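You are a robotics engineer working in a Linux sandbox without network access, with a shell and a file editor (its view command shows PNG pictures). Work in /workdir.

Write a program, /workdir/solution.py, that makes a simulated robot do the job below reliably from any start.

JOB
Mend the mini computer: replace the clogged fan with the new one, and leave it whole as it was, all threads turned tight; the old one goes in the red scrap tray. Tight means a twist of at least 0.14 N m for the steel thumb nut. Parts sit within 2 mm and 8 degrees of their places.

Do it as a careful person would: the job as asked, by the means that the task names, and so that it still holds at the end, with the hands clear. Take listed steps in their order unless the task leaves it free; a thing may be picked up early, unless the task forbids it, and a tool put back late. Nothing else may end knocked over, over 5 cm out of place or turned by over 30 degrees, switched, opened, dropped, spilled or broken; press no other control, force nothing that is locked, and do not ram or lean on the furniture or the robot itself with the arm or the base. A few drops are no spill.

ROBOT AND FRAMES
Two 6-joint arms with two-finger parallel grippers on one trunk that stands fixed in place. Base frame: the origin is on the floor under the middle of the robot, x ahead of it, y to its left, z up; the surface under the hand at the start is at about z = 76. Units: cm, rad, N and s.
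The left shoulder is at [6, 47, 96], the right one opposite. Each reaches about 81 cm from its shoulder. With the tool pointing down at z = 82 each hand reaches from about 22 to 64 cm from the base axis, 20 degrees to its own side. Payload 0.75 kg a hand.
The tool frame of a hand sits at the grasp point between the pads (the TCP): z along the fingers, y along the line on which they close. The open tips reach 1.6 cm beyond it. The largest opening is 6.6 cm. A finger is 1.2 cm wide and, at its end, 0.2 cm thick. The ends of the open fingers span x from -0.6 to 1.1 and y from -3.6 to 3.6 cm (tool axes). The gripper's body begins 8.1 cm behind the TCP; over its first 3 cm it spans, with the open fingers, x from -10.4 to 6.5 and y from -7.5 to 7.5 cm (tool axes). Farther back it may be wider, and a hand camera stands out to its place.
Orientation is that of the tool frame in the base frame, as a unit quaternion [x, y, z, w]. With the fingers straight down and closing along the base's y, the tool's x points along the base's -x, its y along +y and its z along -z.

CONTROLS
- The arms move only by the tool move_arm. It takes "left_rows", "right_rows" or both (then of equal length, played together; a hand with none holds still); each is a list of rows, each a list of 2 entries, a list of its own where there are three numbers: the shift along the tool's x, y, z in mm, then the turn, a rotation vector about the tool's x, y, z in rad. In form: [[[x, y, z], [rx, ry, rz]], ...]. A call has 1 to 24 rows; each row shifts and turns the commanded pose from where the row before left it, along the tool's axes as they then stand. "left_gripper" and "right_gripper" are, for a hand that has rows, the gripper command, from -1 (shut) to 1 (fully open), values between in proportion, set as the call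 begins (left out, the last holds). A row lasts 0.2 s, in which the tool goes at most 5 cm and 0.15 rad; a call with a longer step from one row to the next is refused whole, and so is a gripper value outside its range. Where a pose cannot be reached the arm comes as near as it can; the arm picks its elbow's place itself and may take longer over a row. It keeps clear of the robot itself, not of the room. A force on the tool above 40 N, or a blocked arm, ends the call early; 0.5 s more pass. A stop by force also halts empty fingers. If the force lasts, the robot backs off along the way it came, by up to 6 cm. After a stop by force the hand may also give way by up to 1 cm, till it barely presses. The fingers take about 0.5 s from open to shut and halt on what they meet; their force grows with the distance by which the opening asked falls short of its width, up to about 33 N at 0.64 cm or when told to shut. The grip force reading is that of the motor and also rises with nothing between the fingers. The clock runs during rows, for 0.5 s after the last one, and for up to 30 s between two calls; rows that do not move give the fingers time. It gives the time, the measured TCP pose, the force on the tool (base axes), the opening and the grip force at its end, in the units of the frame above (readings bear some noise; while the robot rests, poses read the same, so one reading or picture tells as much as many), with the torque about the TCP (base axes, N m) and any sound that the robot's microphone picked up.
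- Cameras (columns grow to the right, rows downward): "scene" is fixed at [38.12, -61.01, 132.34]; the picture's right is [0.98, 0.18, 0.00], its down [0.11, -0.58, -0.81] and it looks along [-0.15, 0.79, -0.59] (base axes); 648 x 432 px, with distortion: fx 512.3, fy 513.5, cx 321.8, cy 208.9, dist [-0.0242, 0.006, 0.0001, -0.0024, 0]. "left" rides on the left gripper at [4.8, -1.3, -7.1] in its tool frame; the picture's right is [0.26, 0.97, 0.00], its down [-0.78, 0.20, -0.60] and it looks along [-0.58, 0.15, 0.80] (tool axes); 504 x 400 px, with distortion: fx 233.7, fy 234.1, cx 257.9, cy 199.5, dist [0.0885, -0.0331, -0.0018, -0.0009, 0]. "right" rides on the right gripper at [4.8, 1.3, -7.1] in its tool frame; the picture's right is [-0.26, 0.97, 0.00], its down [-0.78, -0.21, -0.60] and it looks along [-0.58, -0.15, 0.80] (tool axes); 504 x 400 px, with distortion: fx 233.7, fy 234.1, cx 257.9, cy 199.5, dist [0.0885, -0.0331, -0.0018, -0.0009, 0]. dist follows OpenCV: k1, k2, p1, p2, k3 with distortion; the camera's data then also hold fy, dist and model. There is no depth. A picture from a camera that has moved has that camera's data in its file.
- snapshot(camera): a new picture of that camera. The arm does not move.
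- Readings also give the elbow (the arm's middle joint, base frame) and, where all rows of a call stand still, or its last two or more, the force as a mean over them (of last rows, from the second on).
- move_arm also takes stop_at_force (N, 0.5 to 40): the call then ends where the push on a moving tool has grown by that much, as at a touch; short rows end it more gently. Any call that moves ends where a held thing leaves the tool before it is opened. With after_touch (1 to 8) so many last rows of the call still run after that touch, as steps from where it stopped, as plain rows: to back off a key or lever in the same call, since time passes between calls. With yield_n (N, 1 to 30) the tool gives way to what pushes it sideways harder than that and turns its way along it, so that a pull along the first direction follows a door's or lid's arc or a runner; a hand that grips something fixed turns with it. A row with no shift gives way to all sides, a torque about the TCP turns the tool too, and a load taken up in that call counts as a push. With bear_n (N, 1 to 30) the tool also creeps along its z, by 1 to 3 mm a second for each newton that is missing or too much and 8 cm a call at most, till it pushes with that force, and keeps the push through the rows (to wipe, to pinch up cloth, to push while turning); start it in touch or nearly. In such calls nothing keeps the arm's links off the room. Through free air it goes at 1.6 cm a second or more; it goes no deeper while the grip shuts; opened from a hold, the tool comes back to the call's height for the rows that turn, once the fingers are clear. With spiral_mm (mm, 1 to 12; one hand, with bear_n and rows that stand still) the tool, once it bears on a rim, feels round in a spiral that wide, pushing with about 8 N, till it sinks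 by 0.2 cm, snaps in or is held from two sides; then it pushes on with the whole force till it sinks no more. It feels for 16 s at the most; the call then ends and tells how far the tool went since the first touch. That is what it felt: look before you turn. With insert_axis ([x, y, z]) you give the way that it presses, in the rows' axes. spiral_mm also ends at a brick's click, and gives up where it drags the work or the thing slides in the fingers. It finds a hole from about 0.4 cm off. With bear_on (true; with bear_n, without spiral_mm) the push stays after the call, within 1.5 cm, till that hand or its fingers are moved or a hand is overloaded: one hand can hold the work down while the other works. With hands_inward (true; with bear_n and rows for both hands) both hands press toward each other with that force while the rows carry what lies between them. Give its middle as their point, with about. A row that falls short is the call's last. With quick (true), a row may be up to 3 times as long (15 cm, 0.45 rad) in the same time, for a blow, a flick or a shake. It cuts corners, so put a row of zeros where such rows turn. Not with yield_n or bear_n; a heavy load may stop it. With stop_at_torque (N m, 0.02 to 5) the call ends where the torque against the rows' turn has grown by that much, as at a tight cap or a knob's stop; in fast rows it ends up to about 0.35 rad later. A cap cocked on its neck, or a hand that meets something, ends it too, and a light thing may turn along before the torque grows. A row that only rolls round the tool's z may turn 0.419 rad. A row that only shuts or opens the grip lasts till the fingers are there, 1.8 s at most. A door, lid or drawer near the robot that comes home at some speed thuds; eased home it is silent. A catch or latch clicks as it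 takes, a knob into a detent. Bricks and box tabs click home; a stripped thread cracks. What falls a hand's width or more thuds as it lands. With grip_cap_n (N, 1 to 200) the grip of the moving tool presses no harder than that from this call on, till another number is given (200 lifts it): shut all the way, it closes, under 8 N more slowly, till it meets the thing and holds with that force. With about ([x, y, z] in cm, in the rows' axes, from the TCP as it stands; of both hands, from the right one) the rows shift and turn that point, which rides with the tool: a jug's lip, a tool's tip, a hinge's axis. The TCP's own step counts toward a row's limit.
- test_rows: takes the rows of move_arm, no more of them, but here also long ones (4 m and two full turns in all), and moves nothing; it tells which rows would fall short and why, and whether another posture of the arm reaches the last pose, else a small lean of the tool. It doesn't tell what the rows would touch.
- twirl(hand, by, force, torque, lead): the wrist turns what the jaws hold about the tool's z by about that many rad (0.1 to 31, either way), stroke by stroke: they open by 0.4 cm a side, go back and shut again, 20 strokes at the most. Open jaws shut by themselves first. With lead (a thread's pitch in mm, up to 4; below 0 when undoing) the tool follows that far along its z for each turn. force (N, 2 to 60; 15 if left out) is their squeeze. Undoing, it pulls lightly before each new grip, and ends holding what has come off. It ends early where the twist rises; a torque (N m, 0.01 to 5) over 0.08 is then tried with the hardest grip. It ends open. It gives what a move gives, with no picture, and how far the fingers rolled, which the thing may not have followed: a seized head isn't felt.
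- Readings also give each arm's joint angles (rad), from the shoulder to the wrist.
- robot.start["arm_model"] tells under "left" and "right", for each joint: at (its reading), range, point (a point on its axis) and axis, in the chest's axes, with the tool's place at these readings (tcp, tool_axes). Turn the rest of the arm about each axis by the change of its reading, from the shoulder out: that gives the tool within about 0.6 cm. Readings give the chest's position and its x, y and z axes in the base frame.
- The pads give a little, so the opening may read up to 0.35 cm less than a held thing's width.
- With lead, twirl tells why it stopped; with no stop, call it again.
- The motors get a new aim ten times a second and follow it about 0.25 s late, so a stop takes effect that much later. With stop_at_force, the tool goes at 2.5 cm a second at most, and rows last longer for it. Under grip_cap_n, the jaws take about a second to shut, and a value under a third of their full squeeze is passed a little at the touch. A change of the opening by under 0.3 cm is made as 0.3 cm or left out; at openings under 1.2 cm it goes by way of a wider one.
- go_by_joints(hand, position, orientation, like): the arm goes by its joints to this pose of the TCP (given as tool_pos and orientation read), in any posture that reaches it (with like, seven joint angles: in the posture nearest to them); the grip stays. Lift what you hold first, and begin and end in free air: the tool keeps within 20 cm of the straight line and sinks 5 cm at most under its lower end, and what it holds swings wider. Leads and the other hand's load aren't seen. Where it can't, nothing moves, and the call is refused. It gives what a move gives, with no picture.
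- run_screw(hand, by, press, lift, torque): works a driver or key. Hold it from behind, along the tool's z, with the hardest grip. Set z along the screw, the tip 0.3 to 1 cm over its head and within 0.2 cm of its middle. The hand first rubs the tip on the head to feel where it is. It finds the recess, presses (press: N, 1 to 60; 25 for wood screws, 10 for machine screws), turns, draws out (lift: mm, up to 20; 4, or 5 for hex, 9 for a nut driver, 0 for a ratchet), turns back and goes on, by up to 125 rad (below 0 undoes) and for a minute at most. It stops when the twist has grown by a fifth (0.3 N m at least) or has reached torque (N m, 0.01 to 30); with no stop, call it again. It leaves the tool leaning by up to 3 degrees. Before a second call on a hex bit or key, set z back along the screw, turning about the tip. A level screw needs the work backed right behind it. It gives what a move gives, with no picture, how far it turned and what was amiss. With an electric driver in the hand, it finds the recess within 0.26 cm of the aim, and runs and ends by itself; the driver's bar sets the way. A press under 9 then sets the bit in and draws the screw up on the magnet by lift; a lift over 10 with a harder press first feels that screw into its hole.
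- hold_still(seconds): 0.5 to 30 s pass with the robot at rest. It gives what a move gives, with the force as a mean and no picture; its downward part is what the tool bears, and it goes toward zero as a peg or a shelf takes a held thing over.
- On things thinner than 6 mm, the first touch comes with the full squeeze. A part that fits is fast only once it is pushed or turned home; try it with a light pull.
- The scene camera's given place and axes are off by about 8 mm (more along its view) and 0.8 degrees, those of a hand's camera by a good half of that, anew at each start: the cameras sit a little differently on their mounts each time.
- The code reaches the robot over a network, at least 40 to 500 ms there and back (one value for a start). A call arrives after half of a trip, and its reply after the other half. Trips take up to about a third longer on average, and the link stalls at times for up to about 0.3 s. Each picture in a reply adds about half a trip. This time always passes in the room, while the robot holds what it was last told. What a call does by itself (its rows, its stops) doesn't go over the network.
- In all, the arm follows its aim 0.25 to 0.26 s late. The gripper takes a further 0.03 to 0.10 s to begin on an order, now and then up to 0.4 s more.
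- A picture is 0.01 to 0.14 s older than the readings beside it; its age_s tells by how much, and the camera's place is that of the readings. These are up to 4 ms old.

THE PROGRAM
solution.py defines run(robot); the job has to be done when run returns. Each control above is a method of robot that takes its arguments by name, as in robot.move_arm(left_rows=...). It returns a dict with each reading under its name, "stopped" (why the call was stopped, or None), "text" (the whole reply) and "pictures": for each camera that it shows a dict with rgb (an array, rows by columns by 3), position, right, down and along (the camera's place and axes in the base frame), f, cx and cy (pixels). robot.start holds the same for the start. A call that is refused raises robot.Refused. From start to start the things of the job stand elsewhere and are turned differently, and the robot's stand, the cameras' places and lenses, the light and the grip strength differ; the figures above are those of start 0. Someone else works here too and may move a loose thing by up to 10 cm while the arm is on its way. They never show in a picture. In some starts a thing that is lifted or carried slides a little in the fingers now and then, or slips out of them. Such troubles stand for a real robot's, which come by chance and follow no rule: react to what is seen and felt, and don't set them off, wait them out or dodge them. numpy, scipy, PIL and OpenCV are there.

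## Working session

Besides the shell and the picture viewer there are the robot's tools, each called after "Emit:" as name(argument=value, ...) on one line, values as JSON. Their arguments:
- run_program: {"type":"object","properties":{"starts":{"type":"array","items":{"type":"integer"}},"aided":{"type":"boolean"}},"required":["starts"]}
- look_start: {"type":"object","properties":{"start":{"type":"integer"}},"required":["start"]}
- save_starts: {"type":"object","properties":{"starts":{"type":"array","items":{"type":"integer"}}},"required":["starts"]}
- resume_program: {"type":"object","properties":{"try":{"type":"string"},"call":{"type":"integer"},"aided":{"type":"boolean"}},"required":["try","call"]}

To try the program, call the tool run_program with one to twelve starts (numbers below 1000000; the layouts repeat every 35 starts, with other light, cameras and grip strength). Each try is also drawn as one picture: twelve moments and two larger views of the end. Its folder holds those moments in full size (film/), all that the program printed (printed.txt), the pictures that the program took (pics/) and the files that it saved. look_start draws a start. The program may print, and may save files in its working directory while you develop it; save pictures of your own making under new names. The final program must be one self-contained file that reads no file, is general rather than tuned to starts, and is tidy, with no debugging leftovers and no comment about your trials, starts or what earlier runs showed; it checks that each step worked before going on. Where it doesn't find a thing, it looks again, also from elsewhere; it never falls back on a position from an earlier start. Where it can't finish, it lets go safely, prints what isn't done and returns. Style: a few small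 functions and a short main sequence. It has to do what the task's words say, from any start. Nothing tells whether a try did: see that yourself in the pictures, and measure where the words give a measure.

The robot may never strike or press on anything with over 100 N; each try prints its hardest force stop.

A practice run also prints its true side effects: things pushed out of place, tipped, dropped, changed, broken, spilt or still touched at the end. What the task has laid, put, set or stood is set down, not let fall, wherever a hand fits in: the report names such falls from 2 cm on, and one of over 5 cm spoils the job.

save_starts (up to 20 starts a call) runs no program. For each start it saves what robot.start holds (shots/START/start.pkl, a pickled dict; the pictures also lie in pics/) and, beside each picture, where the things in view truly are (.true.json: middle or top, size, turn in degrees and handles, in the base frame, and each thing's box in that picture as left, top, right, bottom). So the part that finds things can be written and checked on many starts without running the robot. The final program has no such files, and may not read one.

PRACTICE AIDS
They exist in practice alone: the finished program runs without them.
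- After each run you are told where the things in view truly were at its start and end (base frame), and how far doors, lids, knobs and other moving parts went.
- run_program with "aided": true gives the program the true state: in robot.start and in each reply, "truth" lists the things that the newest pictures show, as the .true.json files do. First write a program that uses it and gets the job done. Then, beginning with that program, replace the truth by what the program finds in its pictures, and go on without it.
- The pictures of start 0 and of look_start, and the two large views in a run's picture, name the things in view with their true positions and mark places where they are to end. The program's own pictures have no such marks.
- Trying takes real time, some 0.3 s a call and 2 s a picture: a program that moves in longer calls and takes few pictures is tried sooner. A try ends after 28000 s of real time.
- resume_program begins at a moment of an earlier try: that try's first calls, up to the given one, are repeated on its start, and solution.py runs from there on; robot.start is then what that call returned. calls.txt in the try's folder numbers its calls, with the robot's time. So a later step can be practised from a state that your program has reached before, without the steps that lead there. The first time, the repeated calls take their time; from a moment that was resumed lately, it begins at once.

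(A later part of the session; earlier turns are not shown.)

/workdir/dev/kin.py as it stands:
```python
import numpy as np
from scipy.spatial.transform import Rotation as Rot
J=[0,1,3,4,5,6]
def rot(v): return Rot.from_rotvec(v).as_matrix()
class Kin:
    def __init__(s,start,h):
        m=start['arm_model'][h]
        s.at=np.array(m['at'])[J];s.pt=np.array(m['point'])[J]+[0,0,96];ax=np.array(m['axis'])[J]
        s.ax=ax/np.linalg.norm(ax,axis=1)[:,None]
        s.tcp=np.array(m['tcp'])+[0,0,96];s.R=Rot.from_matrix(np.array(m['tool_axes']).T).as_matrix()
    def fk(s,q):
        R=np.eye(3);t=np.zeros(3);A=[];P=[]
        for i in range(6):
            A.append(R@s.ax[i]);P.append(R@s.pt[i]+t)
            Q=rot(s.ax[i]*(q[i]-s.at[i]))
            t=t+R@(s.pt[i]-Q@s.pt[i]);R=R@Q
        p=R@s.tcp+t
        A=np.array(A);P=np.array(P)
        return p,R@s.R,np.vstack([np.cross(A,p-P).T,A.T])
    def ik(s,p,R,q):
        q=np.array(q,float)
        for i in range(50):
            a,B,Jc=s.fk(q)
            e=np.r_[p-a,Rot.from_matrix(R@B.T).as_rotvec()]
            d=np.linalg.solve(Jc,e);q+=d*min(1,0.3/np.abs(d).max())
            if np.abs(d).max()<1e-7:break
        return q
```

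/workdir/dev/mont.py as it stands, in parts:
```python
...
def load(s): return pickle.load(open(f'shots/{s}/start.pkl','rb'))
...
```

```bash
cd /workdir; cat $(ls -d runs/* | tail -1)/printed.txt
```

```text
  3.1  cmd [ 35.72  21.85 106.83] err [-0.02 -0.03  0.02] q [ 702  108 1408    3 1635  700] qc-q [ 0.6 -0.1  0.8 -3.2 -1.   1.7] [-1.0, 0.4, -0.8] [0.01, -0.09, 0.02] 
  7.0 hold cmd [ 35.72  21.85 106.83] err [ 0.   -0.02  0.03] q [ 702  108 1408    3 1635  700] qc-q [ 0.6 -0.1  0.8 -3.2 -1.   1.7] [-0.9, 0.8, -0.8] [0.01, -0.07, 0.02] 
  9.3  cmd [42. 12. 92.] err [-0.14  0.22  0.4 ] q [ 770  546 1232    2 1368  770] qc-q [  1.2  10.2  -3.8  -1.4 -10.1   0.3] [-6.8, 7.4, -0.1] [0.14, 0.23, -0.01] 
 13.2 hold cmd [42. 12. 92.] err [-0.04  0.12  0.37] q [ 770  550 1227    2 1367  770] qc-q [ 1.2  6.2  1.2 -1.4 -9.1  0.3] [-5.5, 6.4, 0.2] [0.1, 0.15, -0.01] 
 24.2 hold cmd [42. 12. 92.] err [-0.03 -0.01  0.32] q [ 771  553 1223    0 1365  770] qc-q [ 0.2  3.2  5.2  0.6 -7.1  0.3] [-3.4, 3.1, 1.1] [0.05, 0.12, 0.01] 
[0, 0, -3]
 25.3  cmd [42. 12. 89.] err [ 0.06 -0.09  0.76] q [ 771  574 1276    0 1285  770] qc-q [ 0.2 10.5  6.5  0.6 -9.8  0.3] [0.4, -0.9, 3.0] [0.13, 0.15, 0.02] 
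 28.2 hold cmd [42. 12. 89.] err [ 0.03 -0.07  0.59] q [ 771  576 1278    0 1281  770] qc-q [ 0.2  8.5  4.5  0.6 -5.8  0.3] [1.1, 0.6, 2.6] [0.11, 0.15, 0.01] 
 29.4  cmd [42. 12. 92.] err [-0.19  0.17 -1.29] q [ 771  578 1236    0 1354  770] qc-q [  0.2 -21.8  -7.8   0.6   3.9   0.3] [-2.1, 2.1, -3.7] [-0.14, -0.11, -0.01] 
 32.4 hold cmd [42. 12. 92.] err [-0.17  0.12 -1.14] q [ 771  576 1232    0 1358  770] qc-q [  0.2 -19.8  -3.8   0.6  -0.1   0.3] [-0.3, 0.7, -3.3] [-0.15, -0.1, -0.01] 
 33.5  cmd [42. 12. 89.] err [ 0.1  -0.12  0.75] q [ 771  576 1272    0 1285  770] qc-q [ 0.2  8.5 10.5  0.6 -9.8  0.3] [0.2, 0.1, 3.7] [0.09, 0.17, -0.01] 
 36.5 hold cmd [42. 12. 89.] err [ 0.04 -0.09  0.57] q [ 771  576 1276    0 1281  770] qc-q [ 0.2  8.5  6.5  0.6 -5.8  0.3] [-0.7, -0.1, 3.1] [0.19, 0.18, 0.01] 
 37.7  cmd [42. 12. 92.] err [-0.11  0.09 -1.22] q [ 771  579 1232    0 1356  770] qc-q [  0.2 -22.8  -3.8   0.6   1.9   0.3] [-1.9, 1.3, -2.7] [-0.16, -0.1, 0.03] 
 40.6 hold cmd [42. 12. 92.] err [-0.11  0.09 -1.13] q [ 771  578 1229    0 1358  770] qc-q [  0.2 -21.8  -0.8   0.6  -0.1   0.3] [-0.5, 0.6, -3.0] [-0.18, -0.14, 0.04] 
[0, 0, 3]
 41.8  cmd [42. 12. 95.] err [-0.16  0.13 -1.83] q [ 771  569 1166    0 1443  770] qc-q [  0.2 -32.5  -5.9   0.6   2.6   0.4] [0.7, -0.3, -4.8] [-0.13, -0.12, 0.0] 
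 44.8 hold cmd [42. 12. 95.] err [-0.13  0.09 -1.62] q [ 771  567 1162    0 1449  770] qc-q [  0.2 -30.5  -1.9   0.6  -3.4   0.4] [2.2, -1.9, -3.8] [-0.14, -0.1, -0.02] 
 45.9  cmd [42. 12. 92.] err [ 0.01 -0.01 -0.13] q [ 771  564 1218    0 1368  770] qc-q [  0.2  -7.8  10.2   0.6 -10.1   0.3] [4.5, -4.7, 1.2] [0.1, 0.14, 0.01] 
 48.9 hold cmd [42. 12. 92.] err [-0.01  0.01 -0.23] q [ 771  564 1222    0 1365  770] qc-q [ 0.2 -7.8  6.2  0.6 -7.1  0.3] [3.0, -3.9, 1.8] [0.11, 0.12, -0.03] 
 50.0  cmd [42. 12. 95.] err [-0.13  0.13 -1.79] q [ 771  567 1171    0 1440  770] qc-q [  0.2 -30.5 -10.9   0.6   5.6   0.4] [0.1, -0.4, -4.1] [-0.13, -0.11, 0.01] 
 52.9 hold cmd [42. 12. 95.] err [-0.12  0.13 -1.6 ] q [ 771  565 1166    0 1443  770] qc-q [  0.2 -28.5  -5.9   0.6   2.6   0.4] [0.9, -1.1, -3.3] [-0.12, -0.1, 0.0] 
 54.1  cmd [42. 12. 92.] err [ 0.   -0.04 -0.06] q [ 771  562 1220    0 1365  770] qc-q [ 0.2 -5.8  8.2  0.6 -7.1  0.3] [4.1, -4.3, 2.3] [0.12, 0.08, 0.0] 
 57.1 hold cmd [42. 12. 92.] err [-0.03  0.02 -0.23] q [ 771  562 1227    0 1361  770] qc-q [ 0.2 -5.8  1.2  0.6 -3.1  0.3] [3.2, -2.2, 2.3] [0.15, 0.12, 0.0] 
[0, 5, 0]
 58.4  cmd [42. 17. 92.] err [-0.15 -0.04 -1.32] q [ 698  471 1419    0 1283  698] qc-q [ -3.3 -32.1   5.3   0.5  -4.   -4.3] [8.3, -7.1, -1.6] [0.12, 0.13, 0.03] 
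 61.5 hold cmd [42. 17. 92.] err [-0.2   0.08 -1.32] q [ 696  466 1426    0 1281  698] qc-q [ -1.3 -27.1  -1.7   0.5  -2.   -4.3] [7.7, -6.4, -1.7] [0.18, 0.1, 0.02] 
 62.8  cmd [42. 12. 92.] err [-0.02  0.28  0.37] q [ 768  543 1239    0 1356  768] qc-q [  3.2  13.2 -10.8   0.6   1.9   2.3] [-7.7, 8.2, -1.7] [-0.14, -0.11, 0.01] 
 65.8 hold cmd [42. 12. 92.] err [-0.01  0.13  0.35] q [ 770  546 1234    0 1358  768] qc-q [ 1.2 10.2 -5.8  0.6 -0.1  2.3] [-6.4, 7.5, -2.3] [-0.13, -0.14, -0.05] 
 67.2  cmd [42. 17. 92.] err [-0.15 -0.1  -1.26] q [ 698  471 1417    0 1286  700] qc-q [ -3.3 -32.1   7.3   0.5  -7.   -6.3] [9.1, -7.1, -0.8] [0.13, 0.17, 0.01] 
 70.1 hold cmd [42. 17. 92.] err [-0.19  0.03 -1.23] q [ 698  466 1422    0 1285  698] qc-q [ -3.3 -27.1   2.3   0.5  -6.   -4.3] [7.3, -7.6, -0.8] [0.17, 0.11, 0.0] 
 71.4  cmd [42. 12. 92.] err [-0.01  0.22  0.41] q [ 768  543 1237    0 1358  768] qc-q [ 3.2 13.2 -8.8  0.6 -0.1  2.3] [-7.6, 7.9, -2.1] [-0.13, -0.11, 0.03] 
 74.4 hold cmd [42. 12. 92.] err [0.02 0.12 0.43] q [ 770  546 1230    0 1360  768] qc-q [ 1.2 10.2 -1.8  0.6 -2.1  2.3] [-6.1, 7.1, -0.8] [-0.15, -0.08, -0.01] 
[0, -5, 0]
 75.9  cmd [42.  7. 92.] err [0.06 0.17 0.34] q [ 834  695  972    0 1471  834] qc-q [ 3.9  9.8 -5.3  0.6 -0.4  3. ] [-8.3, 10.2, -2.3] [-0.13, -0.11, -0.03] 
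 78.8 hold cmd [42.  7. 92.] err [0.12 0.06 0.39] q [ 836  700  963    0 1475  834] qc-q [ 1.9  4.8  3.7  0.6 -4.4  3. ] [-7.1, 8.4, -1.5] [-0.15, -0.11, -0.03] 
 80.2  cmd [42. 12. 92.] err [-0.08 -0.17 -1.46] q [ 775  595 1211    0 1370  777] qc-q [ -3.8 -38.8  17.2   0.6 -12.1  -6.7] [9.5, -9.0, -0.9] [0.13, 0.14, 0.01] 
 83.1 hold cmd [42. 12. 92.] err [-0.12 -0.07 -1.46] q [ 775  592 1216    0 1367  775] qc-q [ -3.8 -35.8  12.2   0.6  -9.1  -4.7] [8.1, -9.2, -1.8] [0.12, 0.11, 0.04] 
 84.5  cmd [42.  7. 92.] err [0.04 0.1  0.36] q [ 836  696  969    0 1473  836] qc-q [ 1.9  8.8 -2.3  0.6 -2.4  1. ] [-9.2, 9.8, -1.5] [-0.16, -0.12, -0.04] 
 87.4 hold cmd [42.  7. 92.] err [0.09 0.   0.45] q [ 838  702  958    0 1478  836] qc-q [-0.1  2.8  8.7  0.6 -7.4  1. ] [-7.7, 8.4, -1.0] [-0.17, -0.13, -0.02] 
 88.7  cmd [42. 12. 92.] err [-0.07 -0.18 -1.47] q [ 775  597 1208    0 1370  777] qc-q [ -3.8 -40.8  20.2   0.6 -12.1  -6.7] [9.9, -9.6, 0.4] [0.08, 0.16, 0.02] 
 91.7 hold cmd [42. 12. 92.] err [-0.12 -0.1  -1.45] q [ 775  593 1215    0 1368  775] qc-q [ -3.8 -36.8  13.2   0.6 -10.1  -4.7] [9.0, -9.2, -0.6] [0.14, 0.12, -0.01] 
[5, 0, 0]
 93.0  cmd [47. 12. 92.] err [-0.23 -0.09  0.37] q [ 710  700  963   -2 1475  710] qc-q [-3.5  9.2 -4.2  2.5 -0.7 -4.3] [-9.2, 8.2, -1.2] [-0.11, -0.12, -0.01] 
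 96.1 hold cmd [47. 12. 92.] err [-0.07 -0.13  0.4 ] q [ 710  705  953    0 1480  710] qc-q [-3.5  4.2  5.8  0.5 -5.7 -4.3] [-8.8, 6.1, -2.2] [-0.04, -0.19, 0.04] 
 97.4  cmd [42. 12. 92.] err [ 0.08  0.09 -1.45] q [ 770  593 1215    0 1368  768] qc-q [  1.2 -36.8  13.2   0.6 -10.1   2.3] [9.8, -8.5, -1.7] [0.13, 0.08, 0.01] 
100.3 hold cmd [42. 12. 92.] err [-0.01  0.14 -1.44] q [ 770  590 1222    0 1365  768] qc-q [  1.2 -33.8   6.2   0.6  -7.1   2.3] [9.3, -8.7, -0.1] [0.14, 0.13, 0.02] 
101.7  cmd [47. 12. 92.] err [-0.21 -0.05  0.38] q [ 710  698  965    0 1475  710] qc-q [-3.5 11.2 -6.2  0.5 -0.7 -4.3] [-9.9, 9.0, -2.0] [-0.09, -0.16, 0.02] 
104.7 hold cmd [47. 12. 92.] err [-0.04 -0.03  0.35] q [ 709  703  956    0 1477  709] qc-q [-2.5  6.2  2.8  0.5 -2.7 -3.3] [-9.4, 6.9, -2.0] [-0.1, -0.16, 0.01] 
106.0  cmd [42. 12. 92.] err [ 0.11  0.05 -1.37] q [ 770  595 1210    0 1372  768] qc-q [  1.2 -38.8  18.2   0.6 -14.1   2.3] [10.0, -8.4, -0.7] [0.1, 0.12, 0.02] 
108.9 hold cmd [42. 12. 92.] err [ 0.    0.1  -1.36] q [ 770  590 1216    0 1368  770] qc-q [  1.2 -33.8  12.2   0.6 -10.1   0.3] [9.5, -9.0, -0.5] [0.16, 0.14, -0.03] 
[-5, 0, 0]
110.3  cmd [37. 12. 92.] err [ 0.11 -0.01 -1.2 ] q [ 845  469 1415    0 1288  845] qc-q [  0.8 -33.7  15.2   0.6 -11.4  -0.2] [8.0, -8.8, -0.4] [0.12, 0.12, -0.03] 
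113.3 hold cmd [37. 12. 92.] err [-0.01  0.04 -1.2 ] q [ 845  468 1421    0 1285  845] qc-q [  0.8 -32.7   9.2   0.6  -8.4  -0.2] [8.3, -7.7, 0.0] [0.06, 0.14, -0.03] 
114.7  cmd [42. 12. 92.] err [-0.25 -0.1   0.38] q [ 777  545 1234    0 1358  777] qc-q [-5.8 11.2 -5.8  0.6 -0.1 -6.7] [-7.5, 7.3, -1.6] [-0.1, -0.12, 0.02] 
117.7 hold cmd [42. 12. 92.] err [-0.16 -0.11  0.35] q [ 775  548 1229    0 1360  775] qc-q [-3.8  8.2 -0.8  0.6 -2.1 -4.7] [-5.5, 5.4, -0.4] [-0.09, -0.08, 0.03] 
119.0  cmd [37. 12. 92.] err [ 0.1   0.1  -1.24] q [ 843  468 1421    0 1285  843] qc-q [  2.8 -32.7   9.2   0.6  -8.4   1.8] [7.9, -8.3, -1.0] [0.11, 0.18, 0.03] 
121.9 hold cmd [37. 12. 92.] err [-0.01  0.16 -1.24] q [ 845  464 1426    0 1283  845] qc-q [  0.8 -28.7   4.2   0.6  -6.4  -0.2] [7.4, -8.1, -1.8] [0.1, 0.15, 0.0] 
123.2  cmd [42. 12. 92.] err [-0.29 -0.09  0.34] q [ 777  545 1237    0 1356  778] qc-q [-5.8 11.2 -8.8  0.6  1.9 -7.7] [-8.6, 7.7, -1.1] [-0.13, -0.11, 0.04] 
126.1 hold cmd [42. 12. 92.] err [-0.14 -0.12  0.38] q [ 775  548 1229    0 1360  777] qc-q [-3.8  8.2 -0.8  0.6 -2.1 -6.7] [-6.8, 6.4, -0.5] [-0.16, -0.14, 0.02] 
small
127.2  cmd [42.  12.  91.7] err [-0.12 -0.14  0.67] q [ 775  548 1229    0 1358  777] qc-q [-3.8 10.6  5.2  0.6 -8.6 -6.7] [-0.6, 0.2, 2.6] [0.17, 0.19, 0.01] 
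128.3  cmd [42.  12.  91.4] err [-0.05 -0.2   0.77] q [ 775  552 1230    0 1351  777] qc-q [ -3.8   9.2  10.1   0.6 -10.1  -6.7] [0.6, -0.6, 3.7] [0.15, 0.2, 0.05] 
129.5  cmd [42.  12.  91.1] err [-0.04 -0.19  0.79] q [ 775  553 1236    0 1342  775] qc-q [-3.8 10.8  9.8  0.6 -9.4 -4.7] [-0.2, -1.0, 3.8] [0.19, 0.15, 0.01] 
130.6  cmd [42.  12.  90.8] err [-0.01 -0.21  0.8 ] q [ 775  557 1241    0 1333  775] qc-q [-3.8  9.5 10.4  0.6 -8.8 -4.7] [0.2, -1.2, 2.8] [0.19, 0.14, 0.04] 
131.7  cmd [42.  12.  90.5] err [ 0.02 -0.2   0.8 ] q [ 775  560 1246    0 1326  775] qc-q [ -3.8   9.3  10.9   0.6 -10.1  -4.7] [0.5, -0.9, 3.1] [0.18, 0.15, 0.0] 
132.9  cmd [42.  12.  90.2] err [ 0.02 -0.21  0.75] q [ 775  564 1250    0 1319  775] qc-q [ -3.8   8.2  12.3   0.6 -11.3  -4.7] [0.3, -1.1, 2.9] [0.16, 0.17, 0.04] 
134.1  cmd [42.  12.  90.5] err [-0.02 -0.16  0.34] q [ 775  565 1253    0 1316  775] qc-q [-3.8  4.3  3.9  0.6 -0.1 -4.7] [-0.5, -0.8, 1.3] [-0.13, -0.14, 0.03] 
135.2  cmd [42.  12.  90.8] err [-0.11 -0.06  0.03] q [ 775  565 1251    0 1326  775] qc-q [-3.8  1.5  0.4  0.6 -1.8 -4.7] [-6.9, 7.3, -1.2] [-0.15, -0.14, 0.01] 
136.5  cmd [42.  12.  91.1] err [-0.15 -0.01 -0.25] q [ 773  565 1251    0 1332  775] qc-q [-1.8 -1.2 -5.2  0.6  0.6 -4.7] [-5.7, 5.5, -2.4] [-0.09, -0.14, -0.03] 
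137.7  cmd [42.  12.  91.4] err [-0.15 -0.01 -0.26] q [ 773  565 1241    0 1344  775] qc-q [-1.8 -3.8 -0.9  0.6 -3.1 -4.7] [-5.4, 5.9, -1.9] [-0.12, -0.18, 0.01] 
138.8  cmd [42.  12.  91.7] err [-0.19  0.04 -0.52] q [ 773  565 1239    0 1347  775] qc-q [-1.8 -6.4 -4.8  0.6  2.4 -4.7] [-4.1, 3.3, -1.8] [-0.14, -0.18, 0.0] 
139.9  cmd [42. 12. 92.] err [-0.19  0.03 -0.59] q [ 773  567 1230    0 1358  775] qc-q [ -1.8 -10.8  -1.8   0.6  -0.1  -4.7] [-4.0, 3.6, -3.3] [-0.15, -0.18, 0.0] 
141.1  cmd [42.  12.  92.3] err [-0.14  0.01 -0.68] q [ 773  567 1223    0 1368  775] qc-q [ -1.8 -13.2  -1.    0.6  -1.6  -4.7] [-3.8, 3.9, -3.1] [-0.15, -0.15, 0.02] 
142.3  cmd [42.  12.  92.6] err [-0.22  0.1  -0.96] q [ 773  567 1223    0 1374  775] qc-q [ -1.8 -15.5  -7.3   0.6   1.   -4.7] [-2.6, 2.1, -2.9] [-0.1, -0.14, -0.01] 
143.4  cmd [42.  12.  92.9] err [-0.17  0.02 -0.96] q [ 773  567 1213    0 1384  775] qc-q [ -1.8 -17.7  -3.7   0.6  -0.4  -4.7] [-3.3, 3.6, -3.0] [-0.17, -0.19, 0.02] 
144.6  cmd [42.  12.  93.2] err [-0.17  0.06 -1.12] q [ 773  567 1208    0 1391  775] qc-q [ -1.8 -19.8  -5.3   0.6   1.3  -4.7] [-1.8, 2.1, -3.2] [-0.11, -0.15, 0.01] 
145.7  cmd [42.  12.  93.5] err [-0.14  0.03 -1.11] q [ 773  567 1197    0 1401  775] qc-q [ -1.8 -21.8  -1.    0.6   0.1  -4.7] [-2.2, 2.0, -3.5] [-0.12, -0.2, -0.02] 
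146.9  cmd [42.  12.  93.8] err [-0.18  0.06 -1.25] q [ 773  567 1192    0 1410  775] qc-q [ -1.8 -23.8  -2.9   0.6  -0.2  -4.7] [-1.5, 1.4, -3.7] [-0.15, -0.14, -0.01] 
148.0  cmd [42.  12.  93.5] err [-0.15  0.02 -0.91] q [ 773  565 1192    0 1410  775] qc-q [ -1.8 -19.8   4.    0.6  -8.9  -4.7] [3.1, -3.4, -0.8] [0.2, 0.12, 0.0] 
149.2  cmd [42.  12.  93.2] err [-0.03 -0.08 -0.63] q [ 773  565 1194    0 1400  775] qc-q [ -1.8 -17.8   8.7   0.6  -7.7  -4.7] [6.6, -6.4, 1.0] [0.12, 0.14, 0.04] 
150.3  cmd [42.  12.  92.9] err [-0.01 -0.08 -0.49] q [ 773  565 1199    0 1391  775] qc-q [ -1.8 -15.7  10.3   0.6  -7.4  -4.7] [6.1, -6.2, 2.1] [0.15, 0.13, 0.02] 
151.5  cmd [42.  12.  92.6] err [-0.04 -0.08 -0.34] q [ 773  564 1206    0 1382  775] qc-q [ -1.8 -12.5   9.7   0.6  -7.   -4.7] [5.9, -4.5, 1.8] [0.17, 0.15, 0.05] 
152.7  cmd [42.  12.  92.3] err [-0.05 -0.08 -0.2 ] q [ 773  564 1211    0 1375  775] qc-q [ -1.8 -10.2  11.    0.6  -8.6  -4.7] [3.6, -4.6, 1.9] [0.17, 0.13, 0.03] 
153.8  cmd [42. 12. 92.] err [ 0.05 -0.14  0.04] q [ 773  564 1215    0 1367  775] qc-q [-1.8 -7.8 13.2  0.6 -9.1 -4.7] [4.1, -3.5, 2.4] [0.14, 0.16, 0.02] 
```

```bash
cd /workdir; cat > dev/cam.py <<'E'
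import numpy as np,cv2,json
from scipy.spatial.transform import Rotation as Rot
def loadpic(path):
    d=json.load(open(path[:-4]+'.json'));d['rgb']=cv2.imread(path)[...,::-1].copy();return d
def KD(p): return np.array([[p['f'],0,p['cx']],[0,p['fy'],p['cy']],[0,0,1.]]),np.array(p['dist'],float)
def campose(p):
    R=np.array([p['right'],p['down'],p['along']],float).T
    return np.array(p['position'],float),Rot.from_matrix(R).as_matrix()
def proj(p,Pc):
    K,D=KD(p)
    return cv2.projectPoints(np.asarray(Pc,float).reshape(-1,1,3),np.zeros(3),np.zeros(3),K,D)[0].reshape(-1,2)
def rectify(p,R,t,xr,yr,z,s):
    xs=np.arange(xr[0],xr[1],1/s);ys=np.arange(yr[0],yr[1],1/s)
    X,Y=np.meshgrid(xs,ys);P=np.stack([X,Y,np.full_like(X,z)],-1).reshape(-1,3)@R.T+t
    uv=proj(p,P).reshape(len(ys),len(xs),2).astype(np.float32)
    return cv2.remap(p['rgb'],uv[...,0],uv[...,1],cv2.INTER_CUBIC)
E
cat > dev/a2.py <<'E'
import sys;sys.path.insert(0,'dev')
from cam import *
p=loadpic('runs/004_start0/pics/014_left.png')
cv2.imwrite('dev/o.png',cv2.resize(p['rgb'][20:230,150:430,::-1],None,fx=6,fy=6,interpolation=cv2.INTER_CUBIC))
E
python3 dev/a2.py
```

```text
(no output)
```

View /workdir/dev/o.png

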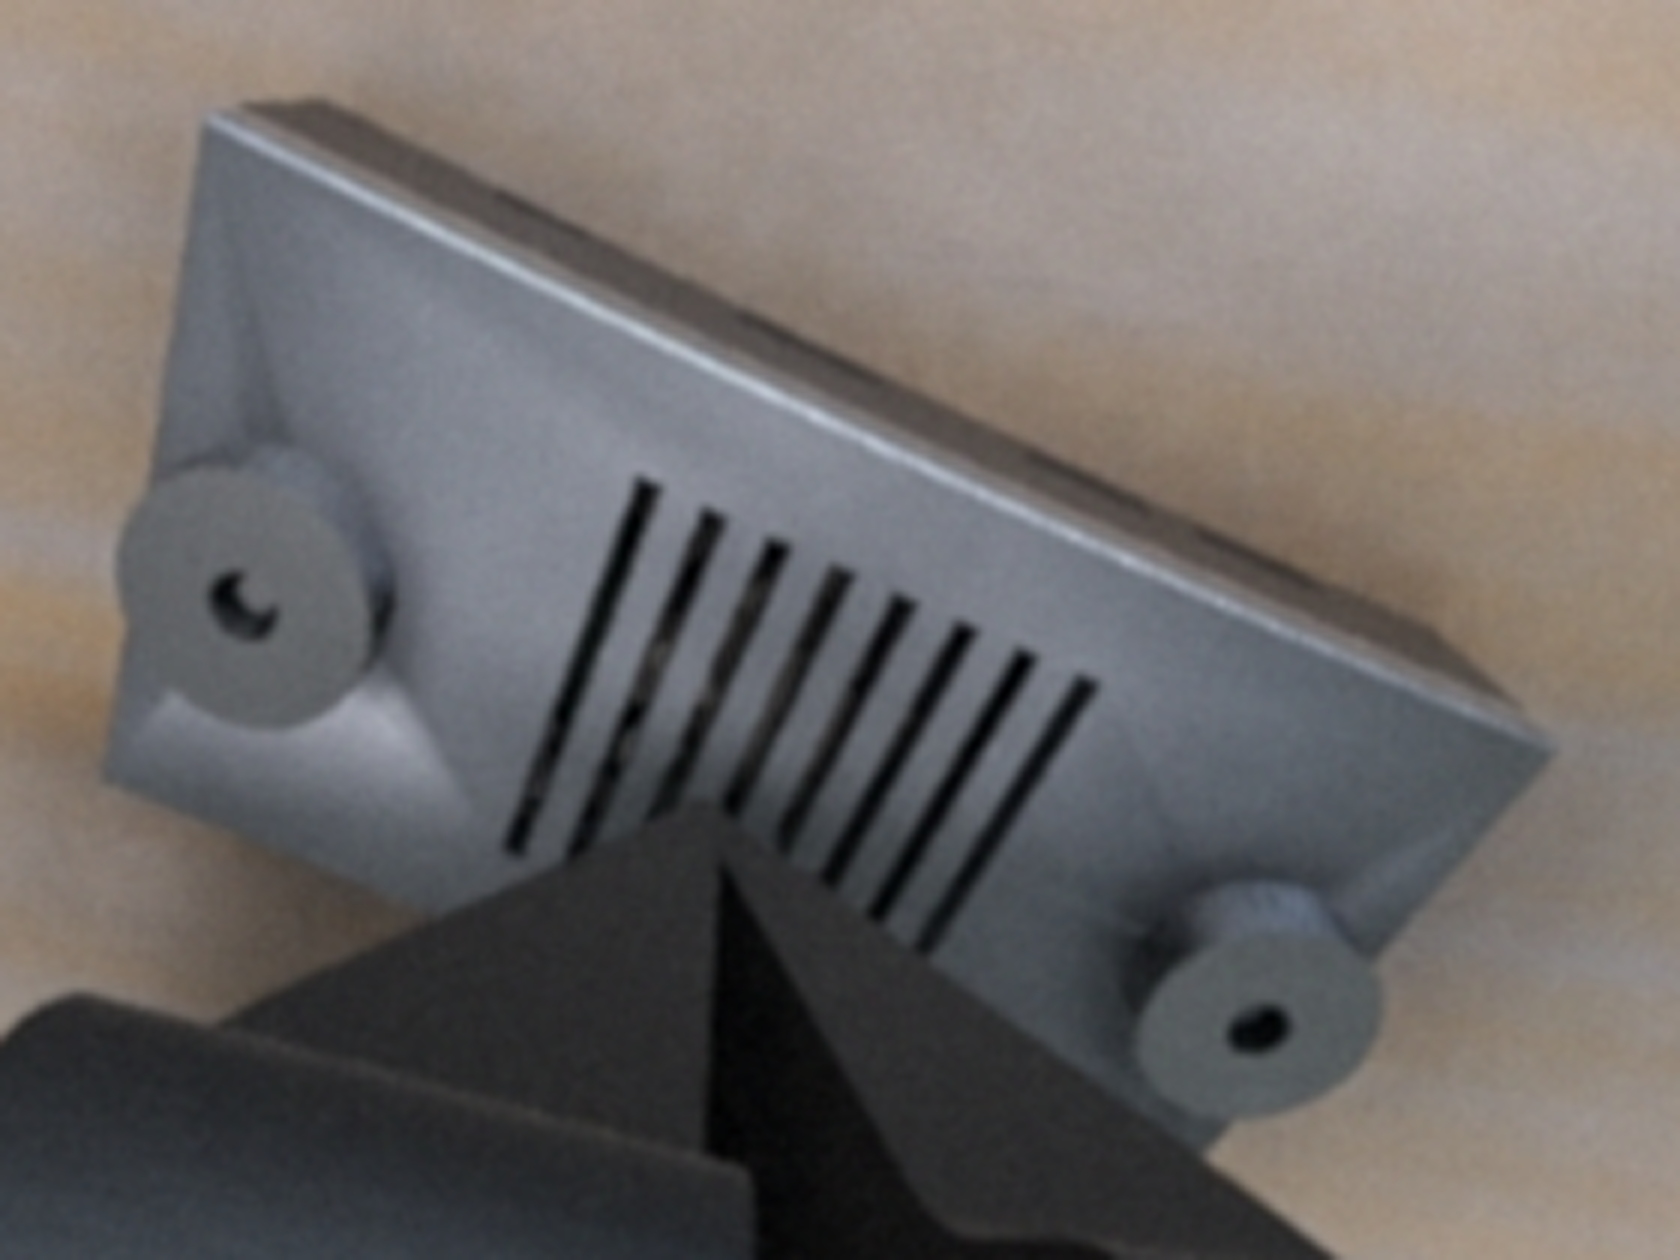

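```bash
cd /workdir; cat > dev/a2.py <<'E'
import sys;sys.path.insert(0,'dev')
from cam import *
np.set_printoptions(precision=2,suppress=True)
p=loadpic('runs/004_start0/pics/014_left.png')
uv=(np.array([(203,120),(1560,750),(105,780),(243,603),(1258,1028)])+.5)/6-.5+[150,20]
# case frame yaw -102: +x -> base -y ; +y -> base +x
P=np.array([[6.1,-2.9,3.3],[-6.1,-2.9,3.3],[6.1,2.9,3.3],[4.8,0,4.6],[-4.8,0,4.6]])
cp,cR=campose(p);Ro=Rot.from_euler('z',-102,degrees=True).as_matrix();to=np.array([44.2,10.8,76])
R0=cR.T@Ro;t0=cR.T@(to-cp)
K,D=KD(p)
ok,rv,t=cv2.solvePnP(P,uv,K,D,cv2.Rodrigues(R0)[0],t0.reshape(3,1).copy(),True)
R=cv2.Rodrigues(rv)[0];t=t.ravel()
print(proj(p,P@R.T+t)-uv)
tR=Ro@R.T;tp=to-tR@t
print('cam err',tp-cp,np.degrees(Rot.from_matrix(tR@cR.T).as_rotvec()))
im=rectify(p,R,t,(-7,7),(-4,4),3.3,100)[...,::-1].copy()
for x in range(-7,8): cv2.line(im,((x+7)*100,0),((x+7)*100,800),(0,255,255),1)
for y in range(-4,5): cv2.line(im,(0,(y+4)*100),(1400,(y+4)*100),(0,255,255),1)
cv2.imwrite('dev/o.png',im)
E
python3 dev/a2.py
```

```text
[[ 0.43 -0.35]
 [ 0.32 -0.46]
 [-0.02  0.44]
 [-0.09  0.22]
 [-0.74  0.26]]
cam err [-0.46 -0.36  0.91] [-6.38  1.51  6.39]
```

View /workdir/dev/o.png

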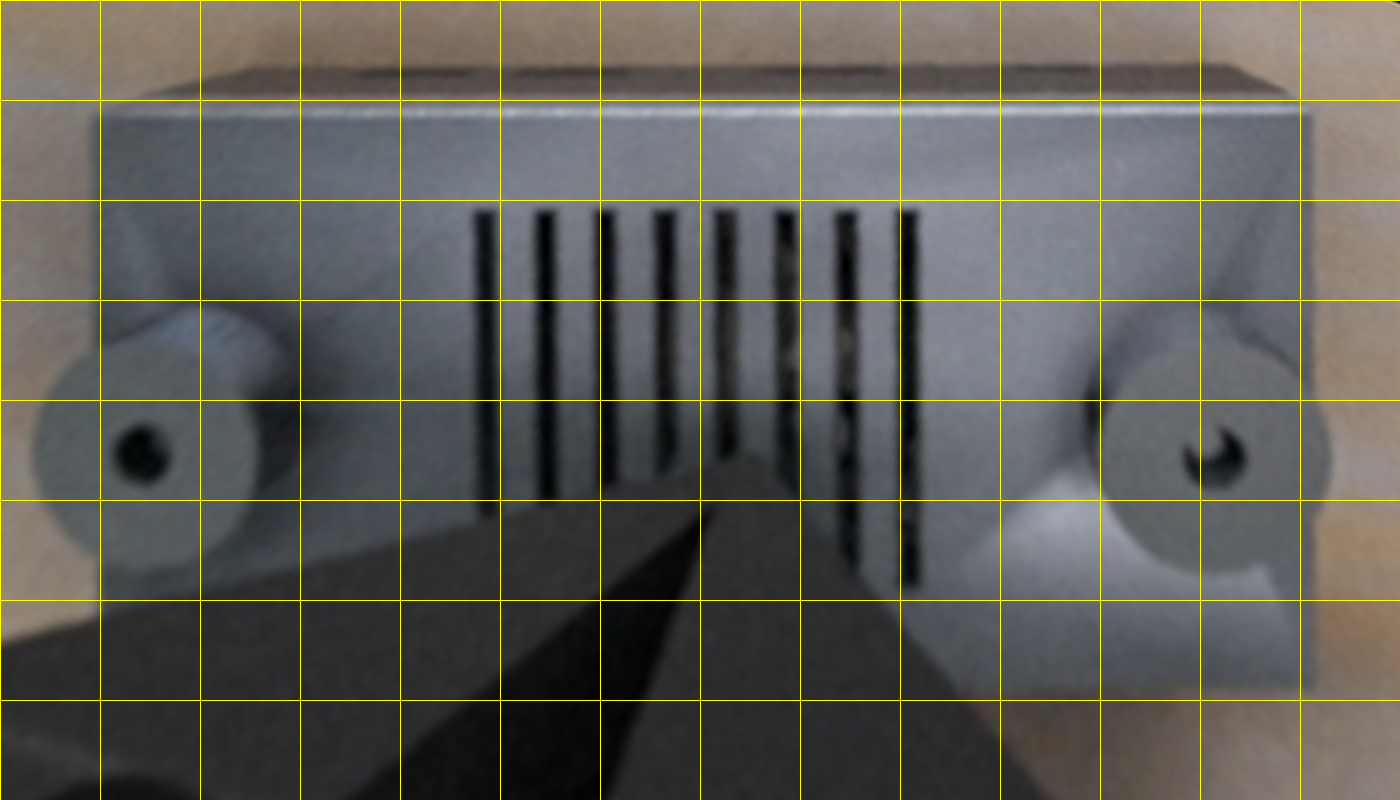

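```bash
cd /workdir; cat > dev/a3.py <<'E'
import pickle,re,sys
sys.path.insert(0,'dev')
from kin import *
np.set_printoptions(precision=2,suppress=True,linewidth=200)
st=pickle.load(open('shots/0/start.pkl','rb'));K=Kin(st,'left')
L=pickle.load(open('runs/005_start0/log.pkl','rb'))
X=[];Y=[]
for cp,cR,r in L[2:]:
    q=np.array(r['left_joint angles'])[J]
    p,Rm,Jc=K.fk(q);qc=K.ik(cp,cR,q)
    F=np.array(r['left_ft_force']);T=np.array(r['left_wrist_torque'])
    X.append(np.r_[(Jc[:3].T@F/100),Jc[3:].T@T,1]);Y.append((qc-q)*1000)
X=np.array(X);Y=np.array(Y)
for j in range(6):
    for cols in ([j,12],[j+6,12],[j,j+6,12],[1,2,4,10,12]):
        c,res,_,_=np.linalg.lstsq(X[:,cols],Y[:,j],rcond=None)
        print(j,cols,c,'rms',np.std(X[:,cols]@c-Y[:,j]).round(2),'of',Y[:,j].std().round(2))
E
python3 dev/a3.py
```

```text
0 [0, 12] [-4.23 -1.15] rms 1.92 of 2.21
0 [6, 12] [44.06 -0.81] rms 1.98 of 2.21
0 [0, 6, 12] [-3.47 33.59 -0.91] rms 1.77 of 2.21
0 [1, 2, 4, 10, 12] [ 1.3  -0.83  1.03  4.38 -1.44] rms 2.14 of 2.21
1 [1, 12] [-1.34 -9.42] rms 17.54 of 17.62
1 [7, 12] [-16.09  -9.61] rms 17.34 of 17.62
1 [1, 7, 12] [ -14.88 -100.27   -4.46] rms 14.77 of 17.62
1 [1, 2, 4, 10, 12] [-10.41   1.51  10.5    5.37  -7.06] rms 3.62 of 17.62
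2 [2, 12] [-2.42  3.21] rms 4.59 of 7.51
2 [8, 12] [28.85  2.64] rms 5.02 of 7.51
2 [2, 8, 12] [-1.71 10.86  3.01] rms 4.44 of 7.51
2 [1, 2, 4, 10, 12] [ 1.37 -9.55  9.33 -6.85  3.62] rms 3.91 of 7.51
3 [3, 12] [0.52 0.53] rms 0.39 of 0.4
3 [9, 12] [-1.85  0.54] rms 0.39 of 0.4
3 [3, 9, 12] [ 0.36 -1.42  0.54] rms 0.39 of 0.4
3 [1, 2, 4, 10, 12] [ 0.23 -0.88  0.92 -2.77  0.59] rms 0.32 of 0.4
4 [4, 12] [ 1.6  -4.62] rms 3.86 of 4.71
4 [10, 12] [-20.34  -4.39] rms 2.58 of 4.71
4 [4, 10, 12] [ -0.09 -20.87  -4.38] rms 2.58 of 4.71
4 [1, 2, 4, 10, 12] [ -1.34   4.02  -4.71 -14.49  -4.48] rms 2.47 of 4.71
5 [5, 12] [615.4   -2.25] rms 3.1 of 3.11
5 [11, 12] [-60.27  -1.84] rms 2.8 of 3.11
5 [5, 11, 12] [ 10.4  -60.23  -1.84] rms 2.8 of 3.11
5 [1, 2, 4, 10, 12] [ 1.85 -1.99  2.45  3.71 -2.62] rms 3.06 of 3.11
```

```bash
cd /workdir; cat > dev/arm1.py <<'E'
import numpy as np, pickle, sys
from scipy.spatial.transform import Rotation
np.set_printoptions(precision=2,suppress=True,linewidth=200)
JOINTS=[0,1,3,4,5,6]
def rot(v): return Rotation.from_rotvec(v).as_matrix()
def rotvec(R): return Rotation.from_matrix(R).as_rotvec()
def frame(p=(0,0,0),R=np.eye(3)):
    T=np.eye(4);T[:3,:3]=R;T[:3,3]=p;return T
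def inv(T): return np.linalg.inv(T)
def down(p,yaw): return frame(p,rot([0,0,yaw])@np.diag([-1.,1,-1]))
def between(A,B,s):
    return frame(A[:3,3]+s*(B[:3,3]-A[:3,3]),rot(s*rotvec(B[:3,:3]@A[:3,:3].T))@A[:3,:3])
class Arm:
    def __init__(self,robot,side):
        self.robot,self.side=robot,side
        m=robot.start['arm_model'][side];chest=np.array(robot.start['chest position'])
        self.at=np.array(m['at'])[JOINTS];self.points=np.array(m['point'])[JOINTS]+chest
        ax=np.array(m['axis'])[JOINTS];self.axes=ax/np.linalg.norm(ax,axis=1)[:,None]
        self.tool=frame(m['tcp']+chest,Rotation.from_matrix(np.array(m['tool_axes']).T).as_matrix())
        self.range=np.array(m['range'])[JOINTS]
        self.bias=np.zeros(6)
        self.take(robot.start)
        self.aim=self.q.copy()
        self.band=np.array([[-4,-30,-8,-2,-9,-5],[3,10,11,2,1,2]])/1000.
        self.log=[]
    def take(self,r):
        self.r=r
        self.q=np.round(np.array(r[self.side+'_joint angles'])[JOINTS]/0.001534)*0.001534
        self.width=r[self.side+'_grip_width']
    def chain(self,q):
        T=np.eye(4);A=[];P=[]
        for ax,pt,a in zip(self.axes,self.points,q-self.at):
            A.append(T[:3,:3]@ax);P.append(T[:3,:3]@pt+T[:3,3])
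            R=rot(ax*a);T=T@frame(pt-R@pt,R)
        T=T@self.tool
        return T,np.vstack([np.cross(A,T[:3,3]-P).T,np.transpose(A)])
    def fk(self,q): return self.chain(q)[0]
    def ik(self,T,q):
        q=q.copy()
        for _ in range(60):
            A,J=self.chain(q)
            d=np.linalg.solve(J,np.r_[T[:3,3]-A[:3,3],rotvec(T[:3,:3]@A[:3,:3].T)])
            q+=d*min(1,0.2/(np.abs(d).max()+1e-12))
            if np.abs(d).max()<1e-6: return q
        return None
    @property
    def pose(self): return self.fk(self.q+self.bias)
    def send(self,aims,**opt):
        rows=[];A=self.fk(self.aim)
        for a in aims:
            B=self.fk(a);D=inv(A)@B
            n=int(max(np.linalg.norm(D[:3,3])/4.5,np.linalg.norm(rotvec(D[:3,:3]))/0.14))+1
            C=A
            for i in range(n):
                N=between(A,B,(i+1)/n);D=inv(C)@N;C=N
                rows.append([(D[:3,3]*10).tolist(),rotvec(D[:3,:3]).tolist()])
            A=B
        for i in range(0,len(rows),24):
            self.take(self.robot.move_arm(**{self.side+'_rows':rows[i:i+24]},**opt))
            if self.r['stopped']: print('STOPPED',self.r['stopped'])
        self.aim=aims[-1].copy()
    def go(self,T,step=2.0,rest=2,centre=True,**opt):
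        A=self.pose
        n=int(max(np.linalg.norm(T[:3,3]-A[:3,3])/step,np.linalg.norm(rotvec(T[:3,:3]@A[:3,:3].T))/0.13))+1
        q=self.q+self.bias;held=self.q.copy();lag=self.aim-self.q;way=np.zeros(6);aims=[]
        for i in range(n):
            q=self.ik(between(A,T,(i+1)/n),q)
            d=q-self.bias-held;mv=np.abs(d)>0.0009
            way[mv]=np.sign(d[mv]);held[mv]+=d[mv]
            lag=np.where(way>0,self.band[1],np.where(way<0,self.band[0],lag))
            aims.append(held+lag)
        q0=self.q.copy();edge=aims[-1]
        aims+=[edge]*rest
        if centre: aims.append(held+self.band.mean(0))
        self.send(aims,**opt)
        for j in range(6):
            if way[j]:
                k=int(way[j]>0);seen=edge[j]-self.q[j]
                moved=abs(self.q[j]-q0[j])>0.001
                if moved or way[j]*(seen-self.band[k,j])>0: self.band[k,j]+=0.7*(seen-self.band[k,j])
        print('%6.1f'%self.r['t'],self.side,'to',T[:3,3],'err mm',((self.pose[:3,3]-T[:3,3])*10).round(1),'dq',((q-self.bias-q0)*1000).round(0),'eq',((self.q+self.bias-q)*1000).round(1),'band',(self.band*1000).round().astype(int).tolist())
    def grip(self,g,n=1,**opt): self.send([self.aim]*n,**{self.side+'_gripper':g},**opt)
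    def snap(self,tag=''):
        s=self.robot.snapshot(camera=self.side)
        self.log.append(dict(tag=tag,q=self.q.copy(),aim=self.aim.copy(),width=self.width,r=self.r,pic=s['pictures'][self.side],truth=s.get('truth')))
        return s['pictures'][self.side]
E
cat > solution.py <<'E'
import sys
sys.path.insert(0,'/workdir/dev')
from arm1 import *
def run(robot):
    tr=robot.start['truth']
    case=[t for t in tr if t['name']=='mini computer case'][0]
    c=np.array(case['centre']);yaw=np.radians(case['yaw'])+np.pi/2
    L=Arm(robot,'left');R=Arm(robot,'right')
    R.go(down([32,-25,100],0))
    a=L
    a.go(down([c[0]-2,c[1]+12,92],0))
    for g in (1,.6,.2,-.2,-.6,-1):
        a.grip(g,2);a.snap('finger')
    R.go(down([38,-8,90],0))
    for g in (1,.6,.2,-.2,-.6,-1):
        R.grip(g,2);R.snap('finger')
    R.go(down([32,-25,100],0))
    a.grip(1)
    def at(dx,dy,z,dyaw=0):
        a.go(down([c[0]+dx,c[1]+dy,z],yaw+dyaw));a.snap('case')
    at(0,0,90);at(0,0,90);at(0,0,86);at(0,0,86)
    for d in [(.3,0),(.6,0),(.3,0),(0,0),(0,.3),(0,.6),(0,.3),(0,0),(-3,0),(0,0),(0,3),(0,0),(0,-3),(0,0),(2,0),(0,0)]:
        at(*d,86)
    for y in (.5,1,1.57,2.2,1.57,.5,0,-.5,-1,-1.57,-.5,0): at(0,0,86,y)
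    at(0,0,88);at(0,0,86);at(0,0,84.5);at(0,0,86)
    pickle.dump([L.log,R.log],open('log.pkl','wb'))
E
```

```text
(no output)
```

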